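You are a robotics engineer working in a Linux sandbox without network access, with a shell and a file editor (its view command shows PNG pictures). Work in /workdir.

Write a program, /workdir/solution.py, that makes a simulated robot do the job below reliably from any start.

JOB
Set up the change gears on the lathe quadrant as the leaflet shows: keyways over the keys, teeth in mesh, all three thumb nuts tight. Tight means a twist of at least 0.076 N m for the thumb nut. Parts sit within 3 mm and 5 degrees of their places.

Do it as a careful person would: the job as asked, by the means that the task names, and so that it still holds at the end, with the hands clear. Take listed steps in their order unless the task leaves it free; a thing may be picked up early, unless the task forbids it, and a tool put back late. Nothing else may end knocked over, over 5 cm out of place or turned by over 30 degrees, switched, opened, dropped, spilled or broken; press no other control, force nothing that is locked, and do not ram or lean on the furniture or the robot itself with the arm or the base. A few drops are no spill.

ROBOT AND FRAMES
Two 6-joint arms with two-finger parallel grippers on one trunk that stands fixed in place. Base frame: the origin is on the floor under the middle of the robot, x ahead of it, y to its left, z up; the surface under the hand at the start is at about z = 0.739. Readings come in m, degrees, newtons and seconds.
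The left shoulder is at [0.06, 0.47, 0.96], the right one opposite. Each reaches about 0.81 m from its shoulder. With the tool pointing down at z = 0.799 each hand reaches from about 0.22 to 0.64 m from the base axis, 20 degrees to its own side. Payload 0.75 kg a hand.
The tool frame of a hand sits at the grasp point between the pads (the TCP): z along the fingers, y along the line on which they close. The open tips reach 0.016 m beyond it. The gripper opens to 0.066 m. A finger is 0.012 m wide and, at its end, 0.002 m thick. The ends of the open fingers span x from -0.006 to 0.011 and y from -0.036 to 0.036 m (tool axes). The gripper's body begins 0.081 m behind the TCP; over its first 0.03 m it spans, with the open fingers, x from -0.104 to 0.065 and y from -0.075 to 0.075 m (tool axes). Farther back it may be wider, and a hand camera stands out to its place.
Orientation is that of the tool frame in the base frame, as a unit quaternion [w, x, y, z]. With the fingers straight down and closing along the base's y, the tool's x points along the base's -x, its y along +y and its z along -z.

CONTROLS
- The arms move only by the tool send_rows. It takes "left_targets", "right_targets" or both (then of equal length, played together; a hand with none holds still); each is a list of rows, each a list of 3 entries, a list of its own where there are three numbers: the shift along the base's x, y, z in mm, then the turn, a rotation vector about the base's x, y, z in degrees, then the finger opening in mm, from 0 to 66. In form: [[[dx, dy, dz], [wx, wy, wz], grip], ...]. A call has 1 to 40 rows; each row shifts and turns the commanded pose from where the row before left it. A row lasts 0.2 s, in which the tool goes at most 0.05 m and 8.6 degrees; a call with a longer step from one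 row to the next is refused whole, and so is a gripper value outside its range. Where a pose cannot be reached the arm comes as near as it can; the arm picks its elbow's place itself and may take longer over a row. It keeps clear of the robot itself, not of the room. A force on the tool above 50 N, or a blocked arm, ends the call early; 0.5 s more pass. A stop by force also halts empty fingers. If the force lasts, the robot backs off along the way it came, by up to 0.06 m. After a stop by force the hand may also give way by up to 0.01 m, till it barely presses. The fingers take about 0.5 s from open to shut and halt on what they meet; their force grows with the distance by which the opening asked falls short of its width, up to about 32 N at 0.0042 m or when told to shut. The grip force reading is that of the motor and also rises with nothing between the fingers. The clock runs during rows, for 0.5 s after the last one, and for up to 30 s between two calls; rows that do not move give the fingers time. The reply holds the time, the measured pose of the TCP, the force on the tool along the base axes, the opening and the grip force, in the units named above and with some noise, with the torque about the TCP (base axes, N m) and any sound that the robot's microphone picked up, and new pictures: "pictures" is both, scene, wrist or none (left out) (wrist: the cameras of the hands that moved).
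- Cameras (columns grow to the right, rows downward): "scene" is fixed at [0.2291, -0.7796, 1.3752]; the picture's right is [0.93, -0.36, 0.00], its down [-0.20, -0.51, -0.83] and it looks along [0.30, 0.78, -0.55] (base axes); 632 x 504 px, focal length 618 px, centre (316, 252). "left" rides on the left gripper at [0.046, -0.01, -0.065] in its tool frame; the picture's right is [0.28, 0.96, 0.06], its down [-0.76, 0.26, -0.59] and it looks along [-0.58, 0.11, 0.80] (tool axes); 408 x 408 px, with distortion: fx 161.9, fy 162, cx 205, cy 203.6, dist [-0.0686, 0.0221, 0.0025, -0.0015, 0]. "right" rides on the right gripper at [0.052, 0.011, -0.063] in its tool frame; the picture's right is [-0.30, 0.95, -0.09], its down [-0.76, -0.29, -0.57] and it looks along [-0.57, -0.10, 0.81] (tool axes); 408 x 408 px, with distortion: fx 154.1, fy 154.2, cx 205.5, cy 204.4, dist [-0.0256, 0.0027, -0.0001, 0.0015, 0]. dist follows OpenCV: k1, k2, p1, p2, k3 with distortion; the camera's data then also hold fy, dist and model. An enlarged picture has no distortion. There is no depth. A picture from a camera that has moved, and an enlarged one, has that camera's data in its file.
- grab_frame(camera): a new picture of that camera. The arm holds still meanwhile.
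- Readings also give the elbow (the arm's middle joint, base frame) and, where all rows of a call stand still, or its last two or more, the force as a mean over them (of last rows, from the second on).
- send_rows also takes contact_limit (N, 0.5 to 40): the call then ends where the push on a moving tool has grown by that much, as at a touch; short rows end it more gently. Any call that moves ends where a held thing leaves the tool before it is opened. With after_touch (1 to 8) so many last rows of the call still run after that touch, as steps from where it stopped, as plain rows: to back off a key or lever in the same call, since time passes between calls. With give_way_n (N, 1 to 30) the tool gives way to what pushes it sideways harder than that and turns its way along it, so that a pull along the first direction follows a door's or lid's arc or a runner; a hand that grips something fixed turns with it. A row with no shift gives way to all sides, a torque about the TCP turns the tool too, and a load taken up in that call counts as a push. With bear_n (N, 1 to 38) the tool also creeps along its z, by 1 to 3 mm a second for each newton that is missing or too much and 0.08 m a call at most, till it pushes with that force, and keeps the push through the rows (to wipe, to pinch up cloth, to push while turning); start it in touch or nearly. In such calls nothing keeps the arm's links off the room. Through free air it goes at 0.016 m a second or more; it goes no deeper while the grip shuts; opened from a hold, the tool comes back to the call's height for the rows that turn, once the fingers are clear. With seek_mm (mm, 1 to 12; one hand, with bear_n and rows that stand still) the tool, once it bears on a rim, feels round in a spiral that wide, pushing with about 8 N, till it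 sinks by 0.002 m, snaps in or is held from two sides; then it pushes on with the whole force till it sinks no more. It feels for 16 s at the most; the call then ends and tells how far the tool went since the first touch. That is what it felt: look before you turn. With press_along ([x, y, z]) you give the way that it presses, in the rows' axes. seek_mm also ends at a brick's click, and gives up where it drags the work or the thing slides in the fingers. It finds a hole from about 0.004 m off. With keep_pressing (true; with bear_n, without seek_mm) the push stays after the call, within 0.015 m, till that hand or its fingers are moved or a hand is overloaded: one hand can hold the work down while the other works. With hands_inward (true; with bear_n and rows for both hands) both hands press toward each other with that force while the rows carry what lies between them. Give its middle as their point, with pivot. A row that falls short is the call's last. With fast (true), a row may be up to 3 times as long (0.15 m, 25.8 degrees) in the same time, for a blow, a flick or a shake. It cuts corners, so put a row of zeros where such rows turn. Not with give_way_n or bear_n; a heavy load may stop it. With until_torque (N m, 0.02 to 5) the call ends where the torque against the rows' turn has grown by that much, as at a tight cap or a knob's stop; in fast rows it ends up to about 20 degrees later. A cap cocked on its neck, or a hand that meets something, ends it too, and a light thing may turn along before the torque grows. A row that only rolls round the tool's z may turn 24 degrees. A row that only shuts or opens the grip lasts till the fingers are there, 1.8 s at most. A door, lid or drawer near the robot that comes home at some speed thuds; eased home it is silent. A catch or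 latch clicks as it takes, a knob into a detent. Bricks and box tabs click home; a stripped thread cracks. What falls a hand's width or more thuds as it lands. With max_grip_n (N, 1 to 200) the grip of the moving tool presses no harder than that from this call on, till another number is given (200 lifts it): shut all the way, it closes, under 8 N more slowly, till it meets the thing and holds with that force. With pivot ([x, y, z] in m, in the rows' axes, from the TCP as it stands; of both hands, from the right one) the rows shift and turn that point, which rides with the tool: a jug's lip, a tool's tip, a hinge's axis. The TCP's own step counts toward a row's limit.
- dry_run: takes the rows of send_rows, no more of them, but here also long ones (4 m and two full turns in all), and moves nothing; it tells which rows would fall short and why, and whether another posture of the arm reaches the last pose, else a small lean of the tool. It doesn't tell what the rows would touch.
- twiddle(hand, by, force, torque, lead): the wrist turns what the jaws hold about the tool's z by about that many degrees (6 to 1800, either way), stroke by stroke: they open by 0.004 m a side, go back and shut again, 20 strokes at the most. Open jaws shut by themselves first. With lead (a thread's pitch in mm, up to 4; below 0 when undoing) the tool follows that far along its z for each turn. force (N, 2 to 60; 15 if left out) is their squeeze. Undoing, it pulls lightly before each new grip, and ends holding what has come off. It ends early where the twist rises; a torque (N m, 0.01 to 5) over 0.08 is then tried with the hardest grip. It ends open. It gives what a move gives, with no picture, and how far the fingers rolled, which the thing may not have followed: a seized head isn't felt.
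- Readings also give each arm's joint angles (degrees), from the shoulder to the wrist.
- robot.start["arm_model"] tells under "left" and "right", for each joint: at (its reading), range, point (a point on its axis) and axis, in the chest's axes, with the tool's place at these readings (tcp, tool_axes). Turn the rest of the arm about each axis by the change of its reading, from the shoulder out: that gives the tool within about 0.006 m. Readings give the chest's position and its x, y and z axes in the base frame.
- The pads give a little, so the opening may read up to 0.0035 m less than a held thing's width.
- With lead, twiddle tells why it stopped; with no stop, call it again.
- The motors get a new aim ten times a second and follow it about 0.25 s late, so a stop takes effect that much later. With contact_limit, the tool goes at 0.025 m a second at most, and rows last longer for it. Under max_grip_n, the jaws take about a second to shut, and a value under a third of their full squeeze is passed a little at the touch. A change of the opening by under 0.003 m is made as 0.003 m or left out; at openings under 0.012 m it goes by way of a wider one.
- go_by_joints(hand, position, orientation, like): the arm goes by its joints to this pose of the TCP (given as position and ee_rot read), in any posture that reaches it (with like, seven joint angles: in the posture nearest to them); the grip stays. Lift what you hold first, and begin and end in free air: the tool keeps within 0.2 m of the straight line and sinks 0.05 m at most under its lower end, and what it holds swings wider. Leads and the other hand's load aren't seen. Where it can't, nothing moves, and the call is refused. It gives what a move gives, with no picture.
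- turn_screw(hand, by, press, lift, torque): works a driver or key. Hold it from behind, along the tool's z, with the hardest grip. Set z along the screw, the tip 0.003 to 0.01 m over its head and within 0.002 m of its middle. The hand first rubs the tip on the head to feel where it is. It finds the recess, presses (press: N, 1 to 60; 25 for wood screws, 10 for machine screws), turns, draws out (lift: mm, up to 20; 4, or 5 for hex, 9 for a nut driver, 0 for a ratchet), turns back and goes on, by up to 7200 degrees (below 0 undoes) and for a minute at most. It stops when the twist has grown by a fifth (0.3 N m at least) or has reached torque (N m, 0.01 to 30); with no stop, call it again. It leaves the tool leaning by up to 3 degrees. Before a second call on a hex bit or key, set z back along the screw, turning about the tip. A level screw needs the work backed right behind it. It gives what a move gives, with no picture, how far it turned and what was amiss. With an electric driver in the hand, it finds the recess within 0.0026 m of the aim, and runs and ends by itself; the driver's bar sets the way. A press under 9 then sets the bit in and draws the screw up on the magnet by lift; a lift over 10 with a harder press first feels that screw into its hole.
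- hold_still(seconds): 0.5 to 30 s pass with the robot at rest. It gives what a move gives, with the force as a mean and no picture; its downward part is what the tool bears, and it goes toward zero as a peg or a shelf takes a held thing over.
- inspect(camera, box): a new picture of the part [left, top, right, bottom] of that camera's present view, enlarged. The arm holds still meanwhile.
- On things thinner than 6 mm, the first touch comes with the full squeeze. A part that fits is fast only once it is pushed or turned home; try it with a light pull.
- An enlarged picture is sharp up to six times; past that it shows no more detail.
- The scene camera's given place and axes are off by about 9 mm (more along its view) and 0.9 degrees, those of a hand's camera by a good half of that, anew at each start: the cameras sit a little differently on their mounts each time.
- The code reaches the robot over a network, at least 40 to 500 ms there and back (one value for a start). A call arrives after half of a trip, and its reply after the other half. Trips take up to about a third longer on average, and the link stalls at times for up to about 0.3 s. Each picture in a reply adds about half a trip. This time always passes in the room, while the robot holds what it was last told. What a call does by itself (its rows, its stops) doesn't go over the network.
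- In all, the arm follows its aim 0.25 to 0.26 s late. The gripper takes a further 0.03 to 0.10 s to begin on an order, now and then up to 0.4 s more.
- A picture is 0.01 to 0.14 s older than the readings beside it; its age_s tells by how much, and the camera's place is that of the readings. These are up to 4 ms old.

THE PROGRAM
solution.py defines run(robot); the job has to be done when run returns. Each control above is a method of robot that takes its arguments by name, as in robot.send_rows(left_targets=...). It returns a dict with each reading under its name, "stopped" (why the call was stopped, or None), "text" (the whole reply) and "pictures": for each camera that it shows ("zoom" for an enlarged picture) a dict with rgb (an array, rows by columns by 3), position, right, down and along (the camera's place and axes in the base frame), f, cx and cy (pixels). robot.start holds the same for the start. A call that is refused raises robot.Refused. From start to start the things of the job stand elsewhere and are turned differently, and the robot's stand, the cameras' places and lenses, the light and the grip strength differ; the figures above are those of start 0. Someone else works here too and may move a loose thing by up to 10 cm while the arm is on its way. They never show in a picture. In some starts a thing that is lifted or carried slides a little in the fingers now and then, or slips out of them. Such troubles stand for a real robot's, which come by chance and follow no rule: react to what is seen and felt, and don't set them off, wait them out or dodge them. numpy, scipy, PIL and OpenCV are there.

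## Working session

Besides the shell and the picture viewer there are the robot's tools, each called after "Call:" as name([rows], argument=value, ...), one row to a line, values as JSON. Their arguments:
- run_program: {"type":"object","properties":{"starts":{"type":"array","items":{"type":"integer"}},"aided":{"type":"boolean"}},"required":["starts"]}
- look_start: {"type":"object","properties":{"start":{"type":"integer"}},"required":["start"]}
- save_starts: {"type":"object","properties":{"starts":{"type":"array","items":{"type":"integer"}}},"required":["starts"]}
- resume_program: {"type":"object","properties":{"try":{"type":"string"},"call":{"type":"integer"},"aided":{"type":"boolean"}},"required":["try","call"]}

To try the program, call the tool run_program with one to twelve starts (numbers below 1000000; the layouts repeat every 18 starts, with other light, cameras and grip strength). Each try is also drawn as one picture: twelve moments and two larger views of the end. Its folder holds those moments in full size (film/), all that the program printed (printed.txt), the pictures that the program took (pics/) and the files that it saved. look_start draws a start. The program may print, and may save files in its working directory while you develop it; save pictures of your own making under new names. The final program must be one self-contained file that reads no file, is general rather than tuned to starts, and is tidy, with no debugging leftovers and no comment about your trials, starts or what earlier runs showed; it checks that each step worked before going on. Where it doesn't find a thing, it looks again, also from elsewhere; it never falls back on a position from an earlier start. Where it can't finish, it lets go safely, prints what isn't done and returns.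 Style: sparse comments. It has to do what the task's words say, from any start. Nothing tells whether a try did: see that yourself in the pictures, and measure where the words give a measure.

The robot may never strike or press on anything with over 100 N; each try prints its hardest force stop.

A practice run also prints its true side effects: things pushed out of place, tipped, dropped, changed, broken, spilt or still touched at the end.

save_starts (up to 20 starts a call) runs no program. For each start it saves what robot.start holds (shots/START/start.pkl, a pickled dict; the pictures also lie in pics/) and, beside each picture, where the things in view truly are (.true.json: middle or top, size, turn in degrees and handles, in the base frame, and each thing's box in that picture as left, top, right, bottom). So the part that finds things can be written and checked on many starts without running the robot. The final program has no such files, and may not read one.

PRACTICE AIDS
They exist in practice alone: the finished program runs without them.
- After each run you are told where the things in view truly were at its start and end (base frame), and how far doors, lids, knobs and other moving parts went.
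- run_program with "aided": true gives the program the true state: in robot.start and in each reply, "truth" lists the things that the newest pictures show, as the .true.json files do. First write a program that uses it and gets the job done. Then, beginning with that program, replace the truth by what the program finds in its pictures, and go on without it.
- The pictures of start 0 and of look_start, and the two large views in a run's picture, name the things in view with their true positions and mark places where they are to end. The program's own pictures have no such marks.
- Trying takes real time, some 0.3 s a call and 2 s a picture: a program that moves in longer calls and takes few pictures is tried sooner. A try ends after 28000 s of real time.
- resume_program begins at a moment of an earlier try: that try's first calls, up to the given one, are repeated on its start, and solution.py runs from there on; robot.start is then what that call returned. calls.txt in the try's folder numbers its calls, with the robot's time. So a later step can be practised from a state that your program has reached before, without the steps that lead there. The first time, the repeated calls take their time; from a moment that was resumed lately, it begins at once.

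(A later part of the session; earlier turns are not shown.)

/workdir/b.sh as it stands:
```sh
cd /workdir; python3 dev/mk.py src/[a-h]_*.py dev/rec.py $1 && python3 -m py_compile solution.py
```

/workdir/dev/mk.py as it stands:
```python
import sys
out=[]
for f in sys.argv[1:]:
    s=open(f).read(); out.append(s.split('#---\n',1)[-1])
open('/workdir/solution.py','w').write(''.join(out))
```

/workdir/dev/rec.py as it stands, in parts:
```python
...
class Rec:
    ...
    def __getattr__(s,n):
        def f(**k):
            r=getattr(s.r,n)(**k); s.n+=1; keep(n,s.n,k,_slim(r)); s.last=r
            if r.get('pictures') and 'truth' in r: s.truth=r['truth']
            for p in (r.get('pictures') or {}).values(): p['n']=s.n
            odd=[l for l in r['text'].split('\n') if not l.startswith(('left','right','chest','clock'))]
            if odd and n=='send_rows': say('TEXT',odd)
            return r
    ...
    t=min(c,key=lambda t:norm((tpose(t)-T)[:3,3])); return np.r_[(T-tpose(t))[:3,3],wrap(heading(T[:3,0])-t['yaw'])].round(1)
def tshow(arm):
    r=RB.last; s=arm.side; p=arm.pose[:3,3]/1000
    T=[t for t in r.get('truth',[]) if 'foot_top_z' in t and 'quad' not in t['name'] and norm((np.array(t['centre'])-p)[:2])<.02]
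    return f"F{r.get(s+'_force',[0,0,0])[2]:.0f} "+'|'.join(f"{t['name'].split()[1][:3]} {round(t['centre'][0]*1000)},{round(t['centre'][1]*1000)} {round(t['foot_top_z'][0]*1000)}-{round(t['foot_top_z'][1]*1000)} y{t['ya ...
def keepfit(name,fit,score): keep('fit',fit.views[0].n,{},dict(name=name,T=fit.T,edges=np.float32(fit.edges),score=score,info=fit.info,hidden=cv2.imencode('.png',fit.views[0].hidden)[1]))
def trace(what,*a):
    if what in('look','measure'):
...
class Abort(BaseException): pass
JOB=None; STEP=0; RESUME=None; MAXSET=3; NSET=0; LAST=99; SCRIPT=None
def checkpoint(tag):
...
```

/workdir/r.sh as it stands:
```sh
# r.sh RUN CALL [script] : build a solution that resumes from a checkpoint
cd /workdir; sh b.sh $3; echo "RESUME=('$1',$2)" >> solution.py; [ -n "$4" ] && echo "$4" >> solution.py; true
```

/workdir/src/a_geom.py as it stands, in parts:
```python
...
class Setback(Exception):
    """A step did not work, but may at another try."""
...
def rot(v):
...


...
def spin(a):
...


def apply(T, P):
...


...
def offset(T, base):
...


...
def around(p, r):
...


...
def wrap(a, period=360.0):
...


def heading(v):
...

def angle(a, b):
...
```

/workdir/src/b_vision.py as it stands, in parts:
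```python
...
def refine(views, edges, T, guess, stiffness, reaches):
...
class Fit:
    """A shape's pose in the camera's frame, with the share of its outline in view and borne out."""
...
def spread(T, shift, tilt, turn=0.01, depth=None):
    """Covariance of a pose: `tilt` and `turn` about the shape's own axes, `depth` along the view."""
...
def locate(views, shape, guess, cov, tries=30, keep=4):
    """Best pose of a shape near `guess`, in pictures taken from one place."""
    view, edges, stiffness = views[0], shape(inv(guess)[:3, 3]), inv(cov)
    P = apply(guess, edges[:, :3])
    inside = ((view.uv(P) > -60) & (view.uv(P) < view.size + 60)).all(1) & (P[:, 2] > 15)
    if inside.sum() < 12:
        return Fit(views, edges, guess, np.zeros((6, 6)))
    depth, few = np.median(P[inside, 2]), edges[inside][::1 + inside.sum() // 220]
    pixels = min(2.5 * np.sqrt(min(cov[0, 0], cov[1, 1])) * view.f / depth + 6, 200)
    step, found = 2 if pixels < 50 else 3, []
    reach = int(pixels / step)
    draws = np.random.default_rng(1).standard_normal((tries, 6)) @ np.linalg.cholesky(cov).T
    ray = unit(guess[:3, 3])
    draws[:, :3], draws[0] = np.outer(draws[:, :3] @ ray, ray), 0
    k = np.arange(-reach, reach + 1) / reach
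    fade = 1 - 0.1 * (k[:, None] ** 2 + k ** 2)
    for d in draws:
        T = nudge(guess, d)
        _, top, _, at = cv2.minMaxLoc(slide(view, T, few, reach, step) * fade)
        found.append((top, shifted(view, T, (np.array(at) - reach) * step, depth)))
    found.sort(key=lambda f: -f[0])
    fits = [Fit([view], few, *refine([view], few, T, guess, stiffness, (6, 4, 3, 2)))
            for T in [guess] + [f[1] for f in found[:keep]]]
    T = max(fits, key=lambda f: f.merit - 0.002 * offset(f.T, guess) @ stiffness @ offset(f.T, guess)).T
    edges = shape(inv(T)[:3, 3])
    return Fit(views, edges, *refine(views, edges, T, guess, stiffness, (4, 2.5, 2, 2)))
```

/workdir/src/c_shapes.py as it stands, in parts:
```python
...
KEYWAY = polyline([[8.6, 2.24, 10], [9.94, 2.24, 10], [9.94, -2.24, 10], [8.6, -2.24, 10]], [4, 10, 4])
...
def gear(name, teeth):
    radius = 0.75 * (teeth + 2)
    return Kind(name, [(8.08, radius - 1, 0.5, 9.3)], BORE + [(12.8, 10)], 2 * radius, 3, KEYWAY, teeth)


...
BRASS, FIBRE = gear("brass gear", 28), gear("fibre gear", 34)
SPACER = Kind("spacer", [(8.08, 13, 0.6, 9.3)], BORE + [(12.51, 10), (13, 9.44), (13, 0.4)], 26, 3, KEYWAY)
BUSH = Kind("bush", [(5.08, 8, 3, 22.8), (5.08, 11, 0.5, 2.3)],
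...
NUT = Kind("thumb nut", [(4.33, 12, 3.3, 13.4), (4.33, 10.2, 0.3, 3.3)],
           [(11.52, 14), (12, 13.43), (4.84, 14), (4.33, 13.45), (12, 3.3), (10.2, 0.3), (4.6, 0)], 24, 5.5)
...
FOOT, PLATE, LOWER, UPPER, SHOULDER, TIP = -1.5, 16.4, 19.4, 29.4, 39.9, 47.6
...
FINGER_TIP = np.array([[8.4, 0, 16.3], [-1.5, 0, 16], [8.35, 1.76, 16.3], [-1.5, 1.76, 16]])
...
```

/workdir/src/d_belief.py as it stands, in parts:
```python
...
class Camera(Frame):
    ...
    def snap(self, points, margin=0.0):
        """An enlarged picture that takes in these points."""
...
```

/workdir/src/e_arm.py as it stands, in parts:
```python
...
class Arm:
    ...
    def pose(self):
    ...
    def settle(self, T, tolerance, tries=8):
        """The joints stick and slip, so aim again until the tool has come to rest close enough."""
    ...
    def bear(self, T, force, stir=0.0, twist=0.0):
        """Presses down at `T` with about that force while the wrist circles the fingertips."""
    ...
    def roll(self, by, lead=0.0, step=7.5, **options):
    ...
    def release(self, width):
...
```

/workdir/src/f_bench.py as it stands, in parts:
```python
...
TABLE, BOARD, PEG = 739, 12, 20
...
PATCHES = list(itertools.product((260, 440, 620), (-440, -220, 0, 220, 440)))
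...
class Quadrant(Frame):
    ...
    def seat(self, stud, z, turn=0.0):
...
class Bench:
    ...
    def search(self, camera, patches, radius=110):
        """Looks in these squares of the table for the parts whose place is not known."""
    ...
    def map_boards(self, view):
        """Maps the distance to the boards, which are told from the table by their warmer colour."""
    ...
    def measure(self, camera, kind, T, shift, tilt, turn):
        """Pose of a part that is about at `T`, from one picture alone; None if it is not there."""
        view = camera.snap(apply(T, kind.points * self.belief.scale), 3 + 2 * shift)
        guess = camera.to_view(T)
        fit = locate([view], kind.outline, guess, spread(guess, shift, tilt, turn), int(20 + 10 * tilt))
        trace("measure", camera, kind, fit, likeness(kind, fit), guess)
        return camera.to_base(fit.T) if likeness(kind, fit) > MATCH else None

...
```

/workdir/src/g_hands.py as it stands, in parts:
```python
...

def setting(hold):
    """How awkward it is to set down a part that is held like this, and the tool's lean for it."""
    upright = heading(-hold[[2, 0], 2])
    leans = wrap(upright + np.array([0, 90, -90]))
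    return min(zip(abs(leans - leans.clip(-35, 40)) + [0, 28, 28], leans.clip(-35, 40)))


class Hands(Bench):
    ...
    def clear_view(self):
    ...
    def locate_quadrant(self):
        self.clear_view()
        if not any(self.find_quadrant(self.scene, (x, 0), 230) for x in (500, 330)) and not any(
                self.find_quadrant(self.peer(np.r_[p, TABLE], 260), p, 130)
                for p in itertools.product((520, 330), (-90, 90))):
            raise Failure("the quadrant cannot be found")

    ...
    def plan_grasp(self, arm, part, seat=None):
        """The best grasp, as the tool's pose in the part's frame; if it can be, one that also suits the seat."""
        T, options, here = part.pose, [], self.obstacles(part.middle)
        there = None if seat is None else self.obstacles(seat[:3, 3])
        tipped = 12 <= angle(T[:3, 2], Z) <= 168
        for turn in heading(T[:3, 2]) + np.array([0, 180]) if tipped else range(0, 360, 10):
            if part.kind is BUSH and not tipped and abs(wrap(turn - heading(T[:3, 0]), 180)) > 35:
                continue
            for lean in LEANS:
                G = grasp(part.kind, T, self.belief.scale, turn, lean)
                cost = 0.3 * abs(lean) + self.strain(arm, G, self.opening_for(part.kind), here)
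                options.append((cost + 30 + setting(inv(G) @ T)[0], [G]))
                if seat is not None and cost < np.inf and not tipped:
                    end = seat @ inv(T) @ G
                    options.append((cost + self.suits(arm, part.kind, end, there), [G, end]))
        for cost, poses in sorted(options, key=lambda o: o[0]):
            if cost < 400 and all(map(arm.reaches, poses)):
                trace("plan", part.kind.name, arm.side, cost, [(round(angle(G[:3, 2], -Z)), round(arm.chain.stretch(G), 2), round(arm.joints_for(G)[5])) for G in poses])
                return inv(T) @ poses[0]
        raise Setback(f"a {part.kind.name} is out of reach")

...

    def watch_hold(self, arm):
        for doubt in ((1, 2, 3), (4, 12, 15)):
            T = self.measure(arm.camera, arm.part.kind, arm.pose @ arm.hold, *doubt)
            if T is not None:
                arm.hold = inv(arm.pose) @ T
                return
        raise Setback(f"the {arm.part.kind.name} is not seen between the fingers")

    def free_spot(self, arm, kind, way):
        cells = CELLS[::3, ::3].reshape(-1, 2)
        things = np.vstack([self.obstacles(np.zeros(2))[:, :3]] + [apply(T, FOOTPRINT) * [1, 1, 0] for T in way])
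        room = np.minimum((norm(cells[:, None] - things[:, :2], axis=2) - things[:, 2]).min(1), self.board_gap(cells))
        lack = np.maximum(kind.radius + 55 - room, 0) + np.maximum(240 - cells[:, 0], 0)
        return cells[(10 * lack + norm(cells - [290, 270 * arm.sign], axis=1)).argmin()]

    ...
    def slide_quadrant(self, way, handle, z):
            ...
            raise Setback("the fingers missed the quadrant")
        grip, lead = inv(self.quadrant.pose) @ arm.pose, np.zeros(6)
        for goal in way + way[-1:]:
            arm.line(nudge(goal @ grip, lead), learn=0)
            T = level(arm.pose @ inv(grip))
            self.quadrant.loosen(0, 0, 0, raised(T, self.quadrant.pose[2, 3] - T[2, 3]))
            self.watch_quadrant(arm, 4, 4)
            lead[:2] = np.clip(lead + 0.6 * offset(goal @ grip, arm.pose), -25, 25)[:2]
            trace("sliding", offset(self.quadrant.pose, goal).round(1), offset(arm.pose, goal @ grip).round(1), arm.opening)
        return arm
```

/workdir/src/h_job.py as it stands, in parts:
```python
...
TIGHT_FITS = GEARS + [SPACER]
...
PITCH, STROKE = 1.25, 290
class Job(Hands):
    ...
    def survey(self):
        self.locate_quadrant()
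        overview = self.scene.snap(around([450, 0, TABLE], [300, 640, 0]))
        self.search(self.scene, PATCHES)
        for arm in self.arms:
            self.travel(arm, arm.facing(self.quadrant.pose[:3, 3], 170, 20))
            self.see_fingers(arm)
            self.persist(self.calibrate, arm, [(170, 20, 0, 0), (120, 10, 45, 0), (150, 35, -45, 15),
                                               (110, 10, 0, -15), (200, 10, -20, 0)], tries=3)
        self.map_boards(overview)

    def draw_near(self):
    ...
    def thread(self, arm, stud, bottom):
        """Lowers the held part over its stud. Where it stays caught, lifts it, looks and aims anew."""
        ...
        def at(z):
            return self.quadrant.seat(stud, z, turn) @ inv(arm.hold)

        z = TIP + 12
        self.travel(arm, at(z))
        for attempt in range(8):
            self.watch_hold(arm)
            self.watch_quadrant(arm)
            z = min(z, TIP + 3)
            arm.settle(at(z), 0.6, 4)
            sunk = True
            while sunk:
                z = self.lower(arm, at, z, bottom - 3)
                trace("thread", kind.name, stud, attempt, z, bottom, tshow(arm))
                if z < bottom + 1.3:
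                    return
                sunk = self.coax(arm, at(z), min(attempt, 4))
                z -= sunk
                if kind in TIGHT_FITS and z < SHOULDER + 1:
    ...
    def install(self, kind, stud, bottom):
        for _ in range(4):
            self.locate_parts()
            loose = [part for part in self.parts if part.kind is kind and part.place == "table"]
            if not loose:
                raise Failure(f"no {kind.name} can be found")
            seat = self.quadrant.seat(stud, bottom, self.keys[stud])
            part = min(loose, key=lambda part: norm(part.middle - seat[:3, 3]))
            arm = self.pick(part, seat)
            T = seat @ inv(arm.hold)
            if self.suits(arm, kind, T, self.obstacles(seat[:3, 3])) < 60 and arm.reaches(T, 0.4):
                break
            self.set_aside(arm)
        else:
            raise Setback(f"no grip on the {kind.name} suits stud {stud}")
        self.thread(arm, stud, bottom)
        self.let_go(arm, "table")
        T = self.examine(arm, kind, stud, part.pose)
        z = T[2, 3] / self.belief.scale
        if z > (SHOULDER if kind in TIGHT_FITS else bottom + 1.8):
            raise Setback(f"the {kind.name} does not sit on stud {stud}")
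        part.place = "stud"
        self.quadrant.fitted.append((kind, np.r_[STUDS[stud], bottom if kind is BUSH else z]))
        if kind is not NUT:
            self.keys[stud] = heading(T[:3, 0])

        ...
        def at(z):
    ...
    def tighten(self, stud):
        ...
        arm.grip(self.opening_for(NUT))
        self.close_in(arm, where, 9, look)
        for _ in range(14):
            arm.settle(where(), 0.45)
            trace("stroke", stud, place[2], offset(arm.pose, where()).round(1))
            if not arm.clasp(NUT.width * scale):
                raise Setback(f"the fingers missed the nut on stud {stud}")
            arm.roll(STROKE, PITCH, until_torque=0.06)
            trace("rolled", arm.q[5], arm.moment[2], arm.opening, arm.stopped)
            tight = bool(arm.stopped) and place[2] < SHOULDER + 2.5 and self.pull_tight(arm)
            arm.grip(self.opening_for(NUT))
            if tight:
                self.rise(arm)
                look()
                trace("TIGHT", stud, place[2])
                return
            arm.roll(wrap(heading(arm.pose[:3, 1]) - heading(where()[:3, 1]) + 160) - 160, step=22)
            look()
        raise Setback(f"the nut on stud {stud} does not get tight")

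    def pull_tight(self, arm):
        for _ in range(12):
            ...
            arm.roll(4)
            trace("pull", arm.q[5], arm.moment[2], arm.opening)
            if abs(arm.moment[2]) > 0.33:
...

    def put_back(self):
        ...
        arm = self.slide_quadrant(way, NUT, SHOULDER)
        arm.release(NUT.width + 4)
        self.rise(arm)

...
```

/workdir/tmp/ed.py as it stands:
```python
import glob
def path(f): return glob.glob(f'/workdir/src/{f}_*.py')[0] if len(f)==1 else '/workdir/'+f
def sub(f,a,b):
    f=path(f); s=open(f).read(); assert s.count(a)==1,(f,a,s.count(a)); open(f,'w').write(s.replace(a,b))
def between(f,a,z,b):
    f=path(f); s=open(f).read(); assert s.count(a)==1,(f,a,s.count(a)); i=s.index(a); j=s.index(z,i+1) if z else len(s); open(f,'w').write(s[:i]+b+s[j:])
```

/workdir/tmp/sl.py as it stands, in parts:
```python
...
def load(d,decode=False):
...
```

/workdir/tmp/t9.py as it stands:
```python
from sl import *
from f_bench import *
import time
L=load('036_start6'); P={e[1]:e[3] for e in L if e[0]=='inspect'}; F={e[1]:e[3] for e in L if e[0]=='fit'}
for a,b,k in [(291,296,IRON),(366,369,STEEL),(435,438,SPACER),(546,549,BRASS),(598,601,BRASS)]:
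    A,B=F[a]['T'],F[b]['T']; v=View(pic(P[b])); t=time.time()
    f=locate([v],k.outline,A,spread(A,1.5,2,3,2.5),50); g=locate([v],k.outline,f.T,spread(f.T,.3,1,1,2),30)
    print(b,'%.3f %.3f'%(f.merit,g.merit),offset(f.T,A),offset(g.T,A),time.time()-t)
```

```bash
cd /workdir/tmp; python3 - <<'E'
from ed import *
between('b','    fits = [Fit([view], few, *refine','    edges = shape(inv(T)','''    starts, fits = [guess] + [f[1] for f in found[:keep]], []
    for _ in range(3):
        fits += [Fit([view], few, *refine([view], few, T, guess, stiffness, (6, 4, 3, 2))) for T in starts]
        T = max(fits, key=lambda f: f.merit - 0.002 * offset(f.T, guess) @ stiffness @ offset(f.T, guess)).T
        starts = [pose(T[:3, 3] * k, T) for k in (0.984, 1.016)]
''')
sub('f','spread(guess, shift, tilt, turn), int(20 + 10 * tilt))','spread(guess, shift, tilt, turn, 1.6 * shift), int(30 + 10 * tilt))')
between('g','    def watch_hold(self','    def free_spot(','''    def watch_hold(self, arm):
        """Measures the held part, which may have slid or swung between the fingertips."""
        tips = pose(FINGER_TIP.mean(0) * [1, 0, 0.8])
        for swing, *doubt in [(0, 1.5, 2, 3)] + [(a, 3, 7, 8) for a in (0, 20, -20, 40, -40)]:
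            guess = arm.pose @ tips @ pose(R=rot(swing * Y)) @ inv(tips) @ arm.hold
            T = self.measure(arm.camera, arm.part.kind, guess, *doubt) if arm.opening > 6 else None
            if T is not None:
                trace("hold", offset(inv(arm.pose) @ T, arm.hold).round(1))
                arm.hold = inv(arm.pose) @ T
                return
        raise Setback(f"the {arm.part.kind.name} is not seen between the fingers")

''')
sub('c','2 * radius, 3, KEYWAY, teeth)','2 * radius, 2, KEYWAY, teeth)')
sub('c','26, 3, KEYWAY)','26, 2, KEYWAY)')
sub('h','''        overview = self.scene.snap(around([450, 0, TABLE], [300, 640, 0]))
        self.search(self.scene, PATCHES)
''','')
sub('h','''        self.map_boards(overview)
''','''        self.clear_view()
        self.map_boards(self.scene.snap(around([450, 0, TABLE], [300, 640, 0])))
        self.search(self.scene, PATCHES)
''')
sub('h','''            z = min(z, TIP + 3)
            arm.settle(at(z), 0.6, 4)
''','''            z = min(z, (SHOULDER if kind in TIGHT_FITS else TIP) + 3)
            if angle(at(z)[:3, 2], -Z) > 10:
                raise Setback(f"the {kind.name} has swung between the fingers")
            arm.settle(at(z), 0.6, 5)
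''')
E
python3 t9.py; cd ..; sed -i 's/MAXSET=3/MAXSET=5/' dev/rec.py; sh r.sh 036_start6 642 ""; tail -3 runs/036_start6/calls.txt | cut -c1-150
```

```text
296 0.376 0.377 [-0.08 -0.94  1.5   0.14 -1.12  1.74] [-0.07 -0.96  1.59  0.18 -1.13  1.74] 0.12987756729125977
369 0.507 0.506 [-0.03  0.03  0.02 -0.03 -0.12 -0.06] [-0.03  0.03  0.02 -0.03 -0.12 -0.06] 0.12179899215698242
438 0.476 0.474 [-0.01  0.04  0.01 -0.13 -0.29  0.17] [-0.01  0.04  0.03 -0.15 -0.25  0.14] 0.11348819732666016
549 0.373 0.378 [-0.1  -2.05  3.46 -0.06  0.38 -0.88] [-0.13 -2.06  3.61 -0.06  0.35 -0.91] 0.11092305183410645
601 0.367 0.367 [-0.11  0.01  0.33 -0.43 -0.13 -0.04] [-0.12  0.02  0.38 -0.47 -0.14 -0.04] 0.1187899112701416
644 904.5 s send_rows
645 905.7 s send_rows
646 905.8 s inspect
```

Call:
resume_program(try="036_start6", call=642, aided=true)

```text
start 6: the program ran to its end; ended at 1439 s after 450 calls; force stops 1, the hardest at 50 N; side effects: none; picture: runs/037_start6/film.png
truly, at the start (base frame, m): lathe quadrant middle [0.596, -0.023, 0.772], turned -73.0 degrees; keyed bush middle [0.604, 0.424, 0.76], turned 38.0 degrees; keyed bush middle [0.541, 0.129, 0.76], turned -5.0 degrees; keyed bush middle [0.437, 0.231, 0.773], turned -34.0 degrees; small steel gear middle [0.59, 0.332, 0.775], turned 154.0 degrees; large iron gear middle [0.588, 0.229, 0.775], turned 136.0 degrees; small brass gear middle [0.617, -0.223, 0.775], turned -58.0 degrees; large fibre gear middle [0.646, -0.322, 0.775], turned -107.0 degrees; gear spacer middle [0.507, 0.282, 0.775], turned 1.0 degrees; gear spacer middle [0.553, -0.296, 0.775], turned -163.0 degrees; thumb nut middle [0.444, -0.256, 0.768], turned 163.0 degrees; thumb nut middle [0.471, -0.422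, 0.768], turned 45.0 degrees; thumb nut middle [0.538, -0.223, 0.768], turned -117.0 degrees; gear parts board middle [0.562, -0.293, 0.762], turned -73.0 degrees
truly, at the end (base frame, m): lathe quadrant middle [0.312, -0.041, 0.772], turned -90.0 degrees; keyed bush middle [0.305, -0.049, 0.777], turned -98.0 degrees; keyed bush middle [0.325, -0.01, 0.777], turned -95.0 degrees; keyed bush middle [0.31, 0.03, 0.777], turned -67.0 degrees; small steel gear middle [0.55, 0.361, 0.767], turned 162.0 degrees; large iron gear middle [0.325, -0.01, 0.774], turned -93.0 degrees; small brass gear middle [0.354, 0.037, 0.771], turned -65.0 degrees; large fibre gear middle [0.305, -0.049, 0.78], turned -100.0 degrees; gear spacer middle [0.505, 0.284, 0.775], turned 1.0 degrees; gear spacer middle [0.553, -0.296, 0.775], turned -163.0 degrees; thumb nut middle [0.445, -0.255, 0.768], turned 163.0 degrees; thumb nut middle [0.471, -0.422, 0.768], turned 45.0 degrees; thumb nut middle [0.538, -0.223, 0.768], turned -117.0 degrees; gear parts board middle [0.563, -0.293, 0.762], turned -73.0 degrees; gear parts board middle [0.515, 0.283, 0.762], turned -91.0 degrees; gear leaflet middle [0.834, 0.001, 0.882], turned -87.0 degrees
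truly, parts that move: brown postal box left front ear turns from 90 (shut) to 0 (open) degrees: 0 at the start, 0 to 0 on the way, 0 at the end; brown postal box left side turns from 90 (shut) to 0 (open) degrees: 0 at the start, 0 to 0 on the way, 0 at the end
```

```bash
cd /workdir && tmp/o 037_start6 'CK [0-9]|press (12|41)|EXAM|SETB|CRASH|Err|TEXT|TIGHT|time|thread |hold|rolled|pull|slid' 100 | sed 's/bus [0-9,-]* //; s/|iro[^|]*//; s/|ste[^|]*//' | cut -c1-140
```

```text
985 TEXT ['stops so far: 1, the hardest at 50 N']
986 TEXT ['stops so far: 1, the hardest at 50 N']
987 TEXT ['stops so far: 1, the hardest at 50 N']
989 EXAMINE fibre gear C [0.61 -0.5 28.48 0.19 2.42 -8.71] F0 766-789 y-97 t1|fib 305,-49 773-787 y-98 t5
990 TEXT ['stops so far: 1, the hardest at 50 N']
991 TEXT ['stops so far: 1, the hardest at 50 N']
992 TEXT ['stops so far: 1, the hardest at 50 N']
994 TEXT ['stops so far: 1, the hardest at 50 N']
995 TEXT ['stops so far: 1, the hardest at 50 N']
996 TEXT ['stops so far: 1, the hardest at 50 N']
997 TEXT ['stops so far: 1, the hardest at 50 N']
998 TEXT ['stops so far: 1, the hardest at 50 N']
999 TEXT ['stops so far: 1, the hardest at 50 N']
1000 TEXT ['stops so far: 1, the hardest at 50 N']
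1001 TEXT ['stops so far: 1, the hardest at 50 N']
1002 TEXT ['stops so far: 1, the hardest at 50 N']
1003 TEXT ['stops so far: 1, the hardest at 50 N']
1004 TEXT ['stops so far: 1, the hardest at 50 N']
1006 EXAMINE fibre gear C [0.49 -0.51 28.37 0.19 2.87 -9.3 ] F0 766-789 y-97 t1|fib 305,-49 773-787 y-99 t5
1007 TEXT ['stops so far: 1, the hardest at 50 N']
1008 TEXT ['stops so far: 1, the hardest at 50 N']
1009 TEXT ['stops so far: 1, the hardest at 50 N']
1011 TEXT ['stops so far: 1, the hardest at 50 N']
1012 TEXT ['stops so far: 1, the hardest at 50 N']
1013 TEXT ['stops so far: 1, the hardest at 50 N']
1014 TEXT ['stops so far: 1, the hardest at 50 N']
1015 TEXT ['stops so far: 1, the hardest at 50 N']
1016 TEXT ['stops so far: 1, the hardest at 50 N']
1017 TEXT ['stops so far: 1, the hardest at 50 N']
1018 TEXT ['stops so far: 1, the hardest at 50 N']
1019 TEXT ['stops so far: 1, the hardest at 50 N']
1020 TEXT ['stops so far: 1, the hardest at 50 N']
1022 EXAMINE fibre gear C [0.55 -0.59 28.86 0.85 4.15 -9.52] F0 766-789 y-98 t1|fib 305,-49 773-787 y-99 t5
1022 SETBACK the fibre gear does not go home on stud C
1023 TEXT ['stops so far: 1, the hardest at 50 N']
1024 TEXT ['stops so far: 1, the hardest at 50 N']
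1025 TEXT ['stops so far: 1, the hardest at 50 N']
1027 TEXT ['stops so far: 1, the hardest at 50 N']
1028 TEXT ['stops so far: 1, the hardest at 50 N']
1029 TEXT ['stops so far: 1, the hardest at 50 N']
1030 TEXT ['stops so far: 1, the hardest at 50 N']
1031 TEXT ['stops so far: 1, the hardest at 50 N']
1032 TEXT ['stops so far: 1, the hardest at 50 N']
1033 TEXT ['stops so far: 1, the hardest at 50 N']
1034 TEXT ['stops so far: 1, the hardest at 50 N']
1035 TEXT ['stops so far: 1, the hardest at 50 N']
1036 TEXT ['stops so far: 1, the hardest at 50 N']
1037 TEXT ['stops so far: 1, the hardest at 50 N']
1039 EXAMINE fibre gear C [0.56 -0.5 28.37 -0.1 2.94 -9.85] F0 766-789 y-98 t1|fib 305,-49 773-787 y-99 t5
1040 TEXT ['stops so far: 1, the hardest at 50 N']
1041 TEXT ['stops so far: 1, the hardest at 50 N']
1042 TEXT ['stops so far: 1, the hardest at 50 N']
1044 TEXT ['stops so far: 1, the hardest at 50 N']
1045 TEXT ['stops so far: 1, the hardest at 50 N']
1046 TEXT ['stops so far: 1, the hardest at 50 N']
1047 TEXT ['stops so far: 1, the hardest at 50 N']
1048 TEXT ['stops so far: 1, the hardest at 50 N']
1049 TEXT ['stops so far: 1, the hardest at 50 N']
1050 TEXT ['stops so far: 1, the hardest at 50 N']
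1051 TEXT ['stops so far: 1, the hardest at 50 N']
1052 TEXT ['stops so far: 1, the hardest at 50 N']
1054 EXAMINE fibre gear C [0.43 -0.59 28.4 0.01 3.02 -9.78] F0 766-789 y-98 t1|fib 305,-49 773-787 y-99 t5
1055 TEXT ['stops so far: 1, the hardest at 50 N']
1056 TEXT ['stops so far: 1, the hardest at 50 N']
1057 TEXT ['stops so far: 1, the hardest at 50 N']
1059 TEXT ['stops so far: 1, the hardest at 50 N']
1060 TEXT ['stops so far: 1, the hardest at 50 N']
1061 TEXT ['stops so far: 1, the hardest at 50 N']
1062 TEXT ['stops so far: 1, the hardest at 50 N']
1063 TEXT ['stops so far: 1, the hardest at 50 N']
1064 TEXT ['stops so far: 1, the hardest at 50 N']
1065 TEXT ['stops so far: 1, the hardest at 50 N']
1066 TEXT ['stops so far: 1, the hardest at 50 N']
1067 TEXT ['stops so far: 1, the hardest at 50 N']
1068 TEXT ['stops so far: 1, the hardest at 50 N']
1070 EXAMINE fibre gear C [0.53 -0.59 28.76 0.7 4.17 -9.53] F0 766-789 y-98 t1|fib 305,-49 773-787 y-99 t5
1071 TEXT ['stops so far: 1, the hardest at 50 N']
1072 TEXT ['stops so far: 1, the hardest at 50 N']
1073 TEXT ['stops so far: 1, the hardest at 50 N']
1075 TEXT ['stops so far: 1, the hardest at 50 N']
1076 TEXT ['stops so far: 1, the hardest at 50 N']
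1077 TEXT ['stops so far: 1, the hardest at 50 N']
1078 TEXT ['stops so far: 1, the hardest at 50 N']
1079 TEXT ['stops so far: 1, the hardest at 50 N']
1080 TEXT ['stops so far: 1, the hardest at 50 N']
1081 TEXT ['stops so far: 1, the hardest at 50 N']
1082 TEXT ['stops so far: 1, the hardest at 50 N']
1083 TEXT ['stops so far: 1, the hardest at 50 N']
1084 TEXT ['stops so far: 1, the hardest at 50 N']
1085 TEXT ['stops so far: 1, the hardest at 50 N']
1086 TEXT ['stops so far: 1, the hardest at 50 N']
1088 EXAMINE fibre gear C [0.83 -0.93 28.24 -0.16 1.97 -9.53] F0 766-789 y-98 t1|fib 305,-49 773-787 y-100 t5
1088 CK 16 install spacer A 29.4
1089 TEXT ['stops so far: 1, the hardest at 50 N']
1090 TEXT ['stops so far: 1, the hardest at 50 N']
1091 TEXT ['stops so far: 1, the hardest at 50 N']
1092 SETBACK a spacer is not where it was
1092 CRASH pick
 trace("SETBACK", setback)
1092 time 563.44
```

```bash
cd /workdir && sed -i "s/('left','right','chest','clock')/('left','right','chest','clock','stops so far')/" dev/rec.py; tmp/o 037_start6 'CK [0-9]|press (12|41)|EXAM|SETB|CRASH|Err|TEXT|thread |hold|plan' 1000 | grep -v "\['stops so" | sed 's/bus [0-9,-]* //; s/|iro[^|]*//; s/|ste[^|]*//' | cut -c1-140 | head -24; cd tmp; python3 - <<'E'
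from sl import *
for run,n in (('036_start6',642),('037_start6',0)):
  for e in load(run):
    if e[0]!='fit' and e[1]==n:
        print(run,e[0],e[3].get('clock'),[(t['name'],t['centre'],t['yaw']) for t in e[3]['truth'] if 'gear' in t['name'] and 'board' not in t['name']])
E
head -3 ../runs/036_start6/calls.txt;  head -3 ../runs/037_start6/calls.txt
```

```text
642 CK 14 install fibre gear C 29.4
646 SETBACK a fibre gear is not where it was
681 plan fibre gear right 34.50 [(15, 0.92, 8)]
698 hold [0.2 0.5 -0. -0.2 -0.1 0.2]
712 plan fibre gear right 0.13 [(0, 0.51, -16), (0, 0.82, 19)]
726 hold [-0.1 -0.2 1.2 0.2 0.1 0.1]
729 hold [-0.3 -0.1 0.4 -0.3 -0. 0. ]
738 thread fibre gear C 0 39.34 29.40 F10 766-788 y-86 t0|fib 307,-47 787-798 y-92 t1
744 press 12 33.65 [0.2 -0.9 -0.4 -0.1 -0. -0. ] F16 766-788 y-90 t0|fib 305,-49 781-793 y-93 t2
752 EXAMINE fibre gear C [0.39 0.17 33.59 -0.57 -1.18 -2.92] F0 766-788 y-90 t0|fib 305,-49 781-793 y-93 t2
752 CK 15 push_home C 29.4
777 EXAMINE fibre gear C [0.97 -0.59 28.35 0.78 1.42 -4.56] F0 766-789 y-93 t1|fib 305,-49 773-788 y-95 t4
795 EXAMINE fibre gear C [0.75 -0.29 29.1 1.59 3.25 -5.16] F0 766-789 y-93 t1|fib 305,-49 773-788 y-95 t4
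814 EXAMINE fibre gear C [0.63 -0.37 28.89 0.73 2.97 -5.74] F0 766-789 y-94 t1|fib 305,-49 773-788 y-95 t4
829 EXAMINE fibre gear C [0.69 -0.39 29.04 1.22 3.31 -5.91] F0 766-789 y-94 t1|fib 305,-49 773-788 y-96 t4
847 EXAMINE fibre gear C [0.7 -0.45 29.02 0.87 3.56 -5.19] F0 766-789 y-93 t1|fib 305,-49 773-787 y-95 t5
847 SETBACK the fibre gear does not go home on stud C
866 EXAMINE fibre gear C [0.73 -0.49 28.99 0.57 4.06 -5.56] F0 766-789 y-94 t1|fib 305,-49 773-787 y-95 t5
884 EXAMINE fibre gear C [0.51 -0.44 28.59 -0.27 2.99 -6.02] F0 766-789 y-94 t1|fib 305,-49 773-787 y-95 t5
903 EXAMINE fibre gear C [0.48 -0.42 28.63 -0.14 2.85 -6.24] F0 766-789 y-94 t1|fib 305,-49 773-787 y-96 t5
923 EXAMINE fibre gear C [0.49 -0.53 28.41 -0.12 2.99 -7.22] F0 766-789 y-95 t1|fib 305,-49 773-787 y-97 t5
940 EXAMINE fibre gear C [0.59 -0.45 28.8 0.93 4.08 -7.06] F0 766-789 y-95 t1|fib 305,-49 773-787 y-97 t5
940 SETBACK the fibre gear does not go home on stud C
957 EXAMINE fibre gear C [0.51 -0.02 26.58 0.69 1.42 -8.23] F0 766-789 y-96 t1|fib 305,-49 773-787 y-97 t5
036_start6 inspect None [('small steel gear', [0.296, 0.043, 0.774], -90.0), ('large iron gear', [0.313, 0.003, 0.774], -85.0), ('small brass gear', [0.312, 0.002, 0.783], -87.0), ('large fibre gear', [0.648, -0.322, 0.775], -107.0), ('gear spacer', [0.294, -0.036, 0.774], -90.0), ('gear spacer', [0.554, -0.296, 0.775], -163.0)]
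037_start6 start 896.2 [('small steel gear', [0.55, 0.361, 0.767], 162.0), ('large iron gear', [0.326, -0.01, 0.774], -96.0), ('small brass gear', [0.354, 0.038, 0.771], -65.0), ('large fibre gear', [0.647, -0.322, 0.775], -107.0), ('gear spacer', [0.505, 0.284, 0.775], 1.0), ('gear spacer', [0.553, -0.296, 0.775], -163.0)]
1 0.8 s send_rows
2 5.2 s send_rows
3 6.0 s send_rows
1 0.8 s send_rows
2 5.2 s send_rows
3 6.0 s send_rows
```

```bash
cd /workdir; cd tmp; python3 - <<'E'
from ed import *
sub('g','''def setting(hold):''','''def putting(arm, kind, seat, hold):
    """The tool's pose that has the held part on the seat. A nut may face any way."""
    T = seat @ inv(hold)
    turn = heading(seat[:3, 3] - arm.chain.shoulder) + 120 - heading(T[:3, 1])
    return seat @ spin(turn) @ inv(hold) if kind is NUT else T


def setting(hold):''')
sub('g','end = seat @ inv(T) @ G','end = putting(arm, part.kind, seat, inv(G) @ T)')
sub('h','return self.quadrant.seat(stud, z, turn) @ inv(arm.hold)','return putting(arm, kind, self.quadrant.seat(stud, z, turn), arm.hold)')
sub('h','T = seat @ inv(arm.hold)','T = putting(arm, kind, seat, arm.hold)')
sub('h','''        self.thread(arm, stud, bottom)
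''','''        self.thread(arm, stud, bottom)
        if kind is NUT:
            arm.roll(120, PITCH)
            trace("started", tshow(arm))
''')
sub('h','''trace("rolled", arm.q[5], arm.moment[2], arm.opening, arm.stopped)''','''trace("rolled", arm.q[5], arm.moment[2], arm.opening, bool(arm.stopped), tshow(arm))''')
sub('h','''trace("pull", arm.q[5], arm.moment[2], arm.opening)''','''trace("pull", arm.q[5], arm.moment[2], arm.opening, tshow(arm))''')
sub('h','''trace("TIGHT", stud, place[2])''','''trace("TIGHT", stud, place[2], tshow(arm))''')
sub('g','''offset(arm.pose, goal @ grip).round(1), arm.opening)''','''offset(arm.pose, goal @ grip).round(1), arm.opening, tshow(arm))''')
sub('h','''        arm.release(NUT.width + 4)
''','''        nut, T = self.quadrant.seat("C", SHOULDER), arm.pose
        for turn in range(3, 31, 3):
            arm.bear(nut @ spin(-turn) @ inv(nut) @ T, 6)
            trace("pull", turn, arm.moment, arm.opening, tshow(arm))
        arm.release(NUT.width + 4)
''')
between('dev/rec.py','def tshow(arm):','def keepfit','''def tshow(arm):
    r=RB.last; s=arm.side; p=apply(arm.pose,16*Z)/1000
    T=[t for t in r.get('truth',[]) if 'foot_top_z' in t and 'quad' not in t['name'] and 'board' not in t['name'] and norm((np.array(t['centre'])-p)[:2])<.02]
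    T=sorted(T,key=lambda t:t['foot_top_z'][0]); Q=[t for t in r.get('truth',[]) if 'quad' in t['name']]; q=Q[0]['yaw'] if Q else 0
    return f"F{r.get(s+'_force',[0,0,0])[2]:.0f} q{q:.0f} "+'|'.join(f"{t['name'].split()[1][:3]} {round(t['centre'][0]*1000)},{round(t['centre'][1]*1000)} {round(t['foot_top_z'][0]*1000)} y{wrap(t['yaw']-q):.0f} t{t.get('tilt')}" for t in (T[:1] if len(T)>1 and 'nut' not in T[-1]['name'] else [])+T[-1:])
''')
E
cd ..; sh b.sh
```

```text
(no output)
```

Call:
run_program(starts=[0,1,3,7,12], aided=true)

```text
start 0: the program ran to its end; ended at 528 s after 307 calls; force stops 0; side effects: none; picture: runs/038_start0/film.png
truly, at the start (base frame, m): lathe quadrant middle [0.55, 0.023, 0.765], turned -81.0 degrees; keyed bush middle [0.62, 0.425, 0.763], turned -94.0 degrees; keyed bush middle [0.436, 0.304, 0.763], turned 60.0 degrees; keyed bush middle [0.465, 0.25, 0.763], turned 175.0 degrees; small steel gear middle [0.619, -0.295, 0.764], turned -100.0 degrees; large iron gear middle [0.626, -0.396, 0.764], turned 123.0 degrees; small brass gear middle [0.617, 0.378, 0.764], turned -93.0 degrees; large fibre gear middle [0.617, 0.278, 0.764], turned -58.0 degrees; gear spacer middle [0.537, 0.328, 0.764], turned 180.0 degrees; gear spacer middle [0.542, -0.351, 0.764], turned -176.0 degrees; thumb nut middle [0.462, -0.278, 0.758], turned -136.0 degrees; thumb nut middle [0.627, -0.218, 0.746], turned -31.0 degrees; thumb nut middle [0.471, -0.201, 0.746], turned -59.0 degrees; gear parts board middle [0.547, 0.328, 0.751], turned -90.0 degrees; gear parts board middle [0.552, -0.35, 0.751], turned -86.0 degrees
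truly, at the end (base frame, m): lathe quadrant middle [0.3, -0.036, 0.765], turned -85.0 degrees; keyed bush middle [0.293, -0.046, 0.77], turned -94.0 degrees; keyed bush middle [0.292, 0.044, 0.77], turned -86.0 degrees; keyed bush middle [0.312, -0.001, 0.77], turned -85.0 degrees; small steel gear middle [0.619, -0.295, 0.764], turned -100.0 degrees; large iron gear middle [0.452, -0.087, 0.744], turned -139.0 degrees; small brass gear middle [0.617, 0.378, 0.764], turned -93.0 degrees; large fibre gear middle [0.617, 0.278, 0.764], turned -58.0 degrees; gear spacer middle [0.537, 0.328, 0.764], turned 180.0 degrees; gear spacer middle [0.542, -0.351, 0.764], turned -176.0 degrees; thumb nut middle [0.462, -0.278, 0.758], turned -136.0 degrees; thumb nut middle [0.627, -0.218, 0.746], turned -31.0 degrees; thumb nut middle [0.471, -0.201, 0.746], turned -59.0 degrees; gear parts board middle [0.552, -0.35, 0.751], turned -86.0 degrees; gear parts board middle [0.547, 0.328, 0.751], turned -90.0 degrees; gear leaflet middle [0.833, -0.003, 0.871], turned -87.0 degrees
truly, parts that move: brown postal box left back ear turns from 90 (shut) to 0 (open) degrees: 0 at the start, 0 to 0 on the way, 0 at the end; brown postal box left lid wing turns from 90 (shut) to 0 (open) degrees: 0 at the start, 0 to 0 on the way, 0 at the end

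start 1: the program ran to its end; ended at 231 s after 148 calls; force stops 0; side effects: none; picture: runs/038_start1/film.png
truly, at the start (base frame, m): lathe quadrant middle [0.535, -0.033, 0.759], turned -76.0 degrees; keyed bush middle [0.578, 0.344, 0.758], turned -147.0 degrees; keyed bush middle [0.455, 0.106, 0.746], turned 177.0 degrees; keyed bush middle [0.473, 0.192, 0.758], turned -134.0 degrees; small steel gear middle [0.577, -0.318, 0.759], turned -33.0 degrees; large iron gear middle [0.614, 0.188, 0.759], turned -27.0 degrees; small brass gear middle [0.628, 0.29, 0.759], turned 41.0 degrees; large fibre gear middle [0.581, -0.421, 0.759], turned 127.0 degrees; gear spacer middle [0.539, 0.25, 0.759], turned 172.0 degrees; gear spacer middle [0.496, -0.373, 0.759], turned -178.0 degrees; thumb nut middle [0.402, -0.321, 0.753], turned -91.0 degrees; thumb nut middle [0.51, -0.48, 0.753], turned -50.0 degrees; thumb nut middle [0.388, -0.415, 0.753], turned -46.0 degrees; gear parts board middle [0.549, 0.249, 0.746], turned -98.0 degrees; gear parts board middle [0.507, -0.373, 0.746], turned -88.0 degrees
truly, at the end (base frame, m): lathe quadrant middle [0.506, -0.051, 0.759], turned -83.0 degrees; keyed bush middle [0.578, 0.344, 0.758], turned -147.0 degrees; keyed bush middle [0.363, 0.137, 0.746], turned 175.0 degrees; keyed bush middle [0.473, 0.192, 0.758], turned -134.0 degrees; small steel gear middle [0.577, -0.318, 0.759], turned -33.0 degrees; large iron gear middle [0.614, 0.188, 0.759], turned -27.0 degrees; small brass gear middle [0.628, 0.29, 0.759], turned 41.0 degrees; large fibre gear middle [0.581, -0.421, 0.759], turned 127.0 degrees; gear spacer middle [0.539, 0.25, 0.759], turned 172.0 degrees; gear spacer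 middle [0.496, -0.373, 0.759], turned -178.0 degrees; thumb nut middle [0.51, -0.48, 0.753], turned -50.0 degrees; gear parts board middle [0.549, 0.249, 0.746], turned -98.0 degrees; gear parts board middle [0.507, -0.373, 0.746], turned -88.0 degrees; gear leaflet middle [0.796, -0.051, 0.866], turned -94.0 degrees
truly, parts that move: brown postal box left side turns from 90 (shut) to 0 (open) degrees: 0 at the start, 0 to 0 on the way, 0 at the end; brown postal box left front ear turns from 90 (shut) to 0 (open) degrees: 0 at the start, 0 to 0 on the way, 0 at the end

start 3: the program ran to its end; ended at 1409 s after 962 calls; force stops 0; side effects: none; picture: runs/038_start3/film.png
truly, at the start (base frame, m): lathe quadrant middle [0.511, -0.031, 0.774], turned -91.0 degrees; keyed bush middle [0.458, 0.154, 0.773], turned -144.0 degrees; keyed bush middle [0.606, 0.355, 0.773], turned -15.0 degrees; keyed bush middle [0.425, 0.206, 0.773], turned -87.0 degrees; small steel gear middle [0.622, -0.291, 0.774], turned -6.0 degrees; large iron gear middle [0.578, 0.221, 0.774], turned 92.0 degrees; small brass gear middle [0.568, 0.324, 0.774], turned 37.0 degrees; large fibre gear middle [0.629, -0.394, 0.774], turned -50.0 degrees; gear spacer middle [0.491, 0.265, 0.774], turned -175.0 degrees; gear spacer middle [0.543, -0.348, 0.774], turned -176.0 degrees; thumb nut middle [0.484, -0.281, 0.768], turned -150.0 degrees; thumb nut middle [0.542, -0.428, 0.768], turned -150.0 degrees; thumb nut middle [0.394, -0.421, 0.761], turned -88.0 degrees; gear parts board middle [0.501, 0.266, 0.761], turned -85.0 degrees; gear parts board middle [0.554, -0.347, 0.761], turned -86.0 degrees
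truly, at the end (base frame, m): lathe quadrant middle [0.276, -0.02, 0.774], turned -100.0 degrees; keyed bush middle [0.288, 0.059, 0.779], turned -102.0 degrees; keyed bush middle [0.267, -0.027, 0.779], turned -103.0 degrees; keyed bush middle [0.296, 0.011, 0.779], turned -98.0 degrees; small steel gear middle [0.288, 0.058, 0.775], turned -101.0 degrees; large iron gear middle [0.296, 0.011, 0.775], turned -99.0 degrees; small brass gear middle [0.296, 0.011, 0.786], turned -98.0 degrees; large fibre gear middle [0.266, -0.028, 0.786], turned -104.0 degrees; gear spacer middle [0.267, -0.027, 0.775], turned -101.0 degrees; gear spacer middle [0.288, 0.058, 0.786], turned -102.0 degrees; thumb nut middle [0.288, 0.059, 0.799], turned 157.0 degrees; thumb nut middle [0.542, -0.428, 0.768], turned -150.0 degrees; thumb nut middle [0.394, -0.421, 0.761], turned -88.0 degrees; gear parts board middle [0.553, -0.347, 0.761], turned -86.0 degrees; gear parts board middle [0.501, 0.266, 0.761], turned -85.0 degrees; brown postal box left lid wing middle [0.512, -0.781, 0.75], turned to 0.0 degrees (shut 90.0, open 0.0)
truly, parts that move: brown postal box left lid wing turns from 90 (shut) to 0 (open) degrees: 0 at the start, 0 to 0 on the way, 0 at the end; brown postal box left back ear turns from 90 (shut) to 0 (open) degrees: 0 at the start, 0 to 0 on the way, 0 at the end

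start 7: the program ran to its end; ended at 875 s after 534 calls; force stops 0; side effects: none; picture: runs/038_start7/film.png
truly, at the start (base frame, m): lathe quadrant middle [0.529, -0.007, 0.768], turned -59.0 degrees; keyed bush middle [0.497, 0.246, 0.768], turned -51.0 degrees; keyed bush middle [0.432, 0.299, 0.768], turned -171.0 degrees; keyed bush middle [0.468, 0.166, 0.768], turned -174.0 degrees; small steel gear middle [0.618, 0.31, 0.77], turned -154.0 degrees; large iron gear middle [0.634, 0.208, 0.77], turned 25.0 degrees; small brass gear middle [0.596, -0.267, 0.77], turned -179.0 degrees; large fibre gear middle [0.598, -0.37, 0.77], turned -99.0 degrees; gear spacer middle [0.545, 0.245, 0.77], turned -135.0 degrees; gear spacer middle [0.515, -0.32, 0.77], turned -179.0 degrees; thumb nut middle [0.436, -0.239, 0.764], turned 69.0 degrees; thumb nut middle [0.391, -0.224, 0.764], turned -164.0 degrees; thumb nut middle [0.416, -0.28, 0.764], turned 33.0 degrees; gear parts board middle [0.525, -0.32, 0.757], turned -89.0 degrees; gear parts board middle [0.555, 0.247, 0.757], turned -81.0 degrees
truly, at the end (base frame, m): lathe quadrant middle [0.303, -0.032, 0.768], turned -93.0 degrees; keyed bush middle [0.318, -0.001, 0.773], turned -92.0 degrees; keyed bush middle [0.295, -0.04, 0.773], turned -95.0 degrees; keyed bush middle [0.304, 0.041, 0.773], turned -95.0 degrees; small steel gear middle [0.304, 0.041, 0.77], turned -95.0 degrees; large iron gear middle [0.318, -0.001, 0.77], turned -91.0 degrees; small brass gear middle [0.596, -0.267, 0.77], turned -179.0 degrees; large fibre gear middle [0.598, -0.37, 0.77], turned -99.0 degrees; gear spacer middle [0.542, 0.247, 0.77], turned -135.0 degrees; gear spacer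 middle [0.295, -0.04, 0.77], turned -96.0 degrees; thumb nut middle [0.436, -0.239, 0.764], turned 69.0 degrees; thumb nut middle [0.391, -0.224, 0.764], turned -164.0 degrees; thumb nut middle [0.416, -0.28, 0.764], turned 33.0 degrees; gear parts board middle [0.525, -0.32, 0.757], turned -89.0 degrees; gear parts board middle [0.551, 0.249, 0.757], turned -80.0 degrees
truly, parts that move: brown postal box left front ear turns from 90 (shut) to 0 (open) degrees: 0 at the start, 0 to 0 on the way, 0 at the end; brown postal box left side turns from 90 (shut) to 0 (open) degrees: 0 at the start, 0 to 0 on the way, 0 at the end

start 12: the program ran to its end; ended at 990 s after 521 calls; force stops 0; side effects: none; picture: runs/038_start12/film.png
truly, at the start (base frame, m): lathe quadrant middle [0.56, -0.066, 0.757], turned -82.0 degrees; keyed bush middle [0.47, 0.257, 0.756], turned 134.0 degrees; keyed bush middle [0.438, 0.045, 0.743], turned -23.0 degrees; keyed bush middle [0.42, 0.189, 0.756], turned 12.0 degrees; small steel gear middle [0.673, -0.343, 0.757], turned 151.0 degrees; large iron gear middle [0.675, -0.446, 0.757], turned -39.0 degrees; small brass gear middle [0.607, 0.263, 0.757], turned 58.0 degrees; large fibre gear middle [0.586, 0.161, 0.757], turned -71.0 degrees; gear spacer middle [0.515, 0.228, 0.757], turned -68.0 degrees; gear spacer middle [0.591, -0.396, 0.757], turned 56.0 degrees; thumb nut middle [0.51, -0.346, 0.751], turned -157.0 degrees; thumb nut middle [0.44, -0.177, 0.738], turned -153.0 degrees; thumb nut middle [0.439, -0.344, 0.743], turned -112.0 degrees; gear parts board middle [0.602, -0.396, 0.743], turned -89.0 degrees; gear parts board middle [0.526, 0.226, 0.743], turned -101.0 degrees
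truly, at the end (base frame, m): lathe quadrant middle [0.283, -0.028, 0.757], turned -137.0 degrees; keyed bush middle [0.271, -0.028, 0.762], turned -136.0 degrees; keyed bush middle [0.319, -0.015, 0.762], turned -132.0 degrees; keyed bush middle [0.341, 0.029, 0.762], turned -138.0 degrees; small steel gear middle [0.671, -0.343, 0.757], turned 151.0 degrees; large iron gear middle [0.239, -0.351, 0.736], turned 112.0 degrees; small brass gear middle [0.607, 0.263, 0.757], turned 58.0 degrees; large fibre gear middle [0.586, 0.161, 0.757], turned -71.0 degrees; gear spacer middle [0.515, 0.228, 0.757], turned -68.0 degrees; gear spacer middle [0.589, -0.396, 0.757], turned 56.0 degrees; thumb nut middle [0.508, -0.346, 0.751], turned -158.0 degrees; thumb nut middle [0.287, -0.266, 0.738], turned -153.0 degrees; thumb nut middle [0.439, -0.344, 0.743], turned -112.0 degrees; gear parts board middle [0.526, 0.226, 0.743], turned -101.0 degrees; gear parts board middle [0.6, -0.396, 0.743], turned -89.0 degrees
truly, parts that move: brown postal box left lid wing turns from 90 (shut) to 0 (open) degrees: 0 at the start, 0 to 0 on the way, 0 at the end; brown postal box left back ear turns from 90 (shut) to 0 (open) degrees: 0 at the start, 0 to 0 on the way, 0 at the end
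```

```bash
cd /workdir; cat > tmp/s <<'E'
#!/bin/bash
# s RUN : setbacks and end of each start
for d in /workdir/runs/$1_*; do echo "== $(basename $d)"; awk '/ CK [0-9]/{s=$3" "$4" "$5" "$6" "$7} / SETBACK /&&!/trace/{print $1" ["s"]",substr($0,index($0,"SETBACK")+8,80)} /DONE| time |Error|Failure/{print substr($0,1,120)}' $d/out.txt; done
E
chmod +x tmp/s; tmp/s 038
```

```text
== 038_start0
137 [3 install bush A 16.4] a bush has moved
143 [3 install bush A 16.4] a bush is not where it was
303 [6 install iron gear B] stopped in row 27 (right hand): the held thing left the tool; the commanded pose
304 [6 install iron gear B] -1.0 is not a number from 0 to 66
305 [6 install iron gear B] -1.0 is not a number from 0 to 66
305 time 400.13
== 038_start1
73 [1 draw_near   ] a bush is not where it was
97 [1 draw_near   ] stopped in row 7 (right hand): the held thing left the tool; the commanded pose 
108 [1 draw_near   ] the fingers met something
128 [1 draw_near   ] stopped in row 7 (right hand): the held thing left the tool; the commanded pose 
148 [1 draw_near   ] stopped in row 8 (right hand): the held thing left the tool; the commanded pose 
148 time 161.27
== 038_start12
159 [1 draw_near   ] stopped in row 5 (right hand): the held thing left the tool; the commanded pose 
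200 [1 draw_near   ] the quadrant did not come along
484 [6 install iron gear B] the fingers met something
503 [6 install iron gear B] the fingers met something
521 [6 install iron gear B] the fingers met something
521 time 649.70
== 038_start3
807 [20 install thumb nut B] a thumb nut is not where it was
845 [20 install thumb nut B] a thumb nut is not where it was
885 [20 install thumb nut B] a thumb nut is not where it was
924 [20 install thumb nut B] a thumb nut is not where it was
962 [20 install thumb nut B] a thumb nut is not where it was
962 time 1678.44
== 038_start7
106 [1 draw_near   ] the quadrant is not where it was
507 [10 install spacer C 19.4] the spacer is not seen on stud C
514 [10 install spacer C 19.4] a spacer has moved
524 [10 install spacer C 19.4] a spacer has moved
534 [10 install spacer C 19.4] a spacer has moved
534 time 806.56
```

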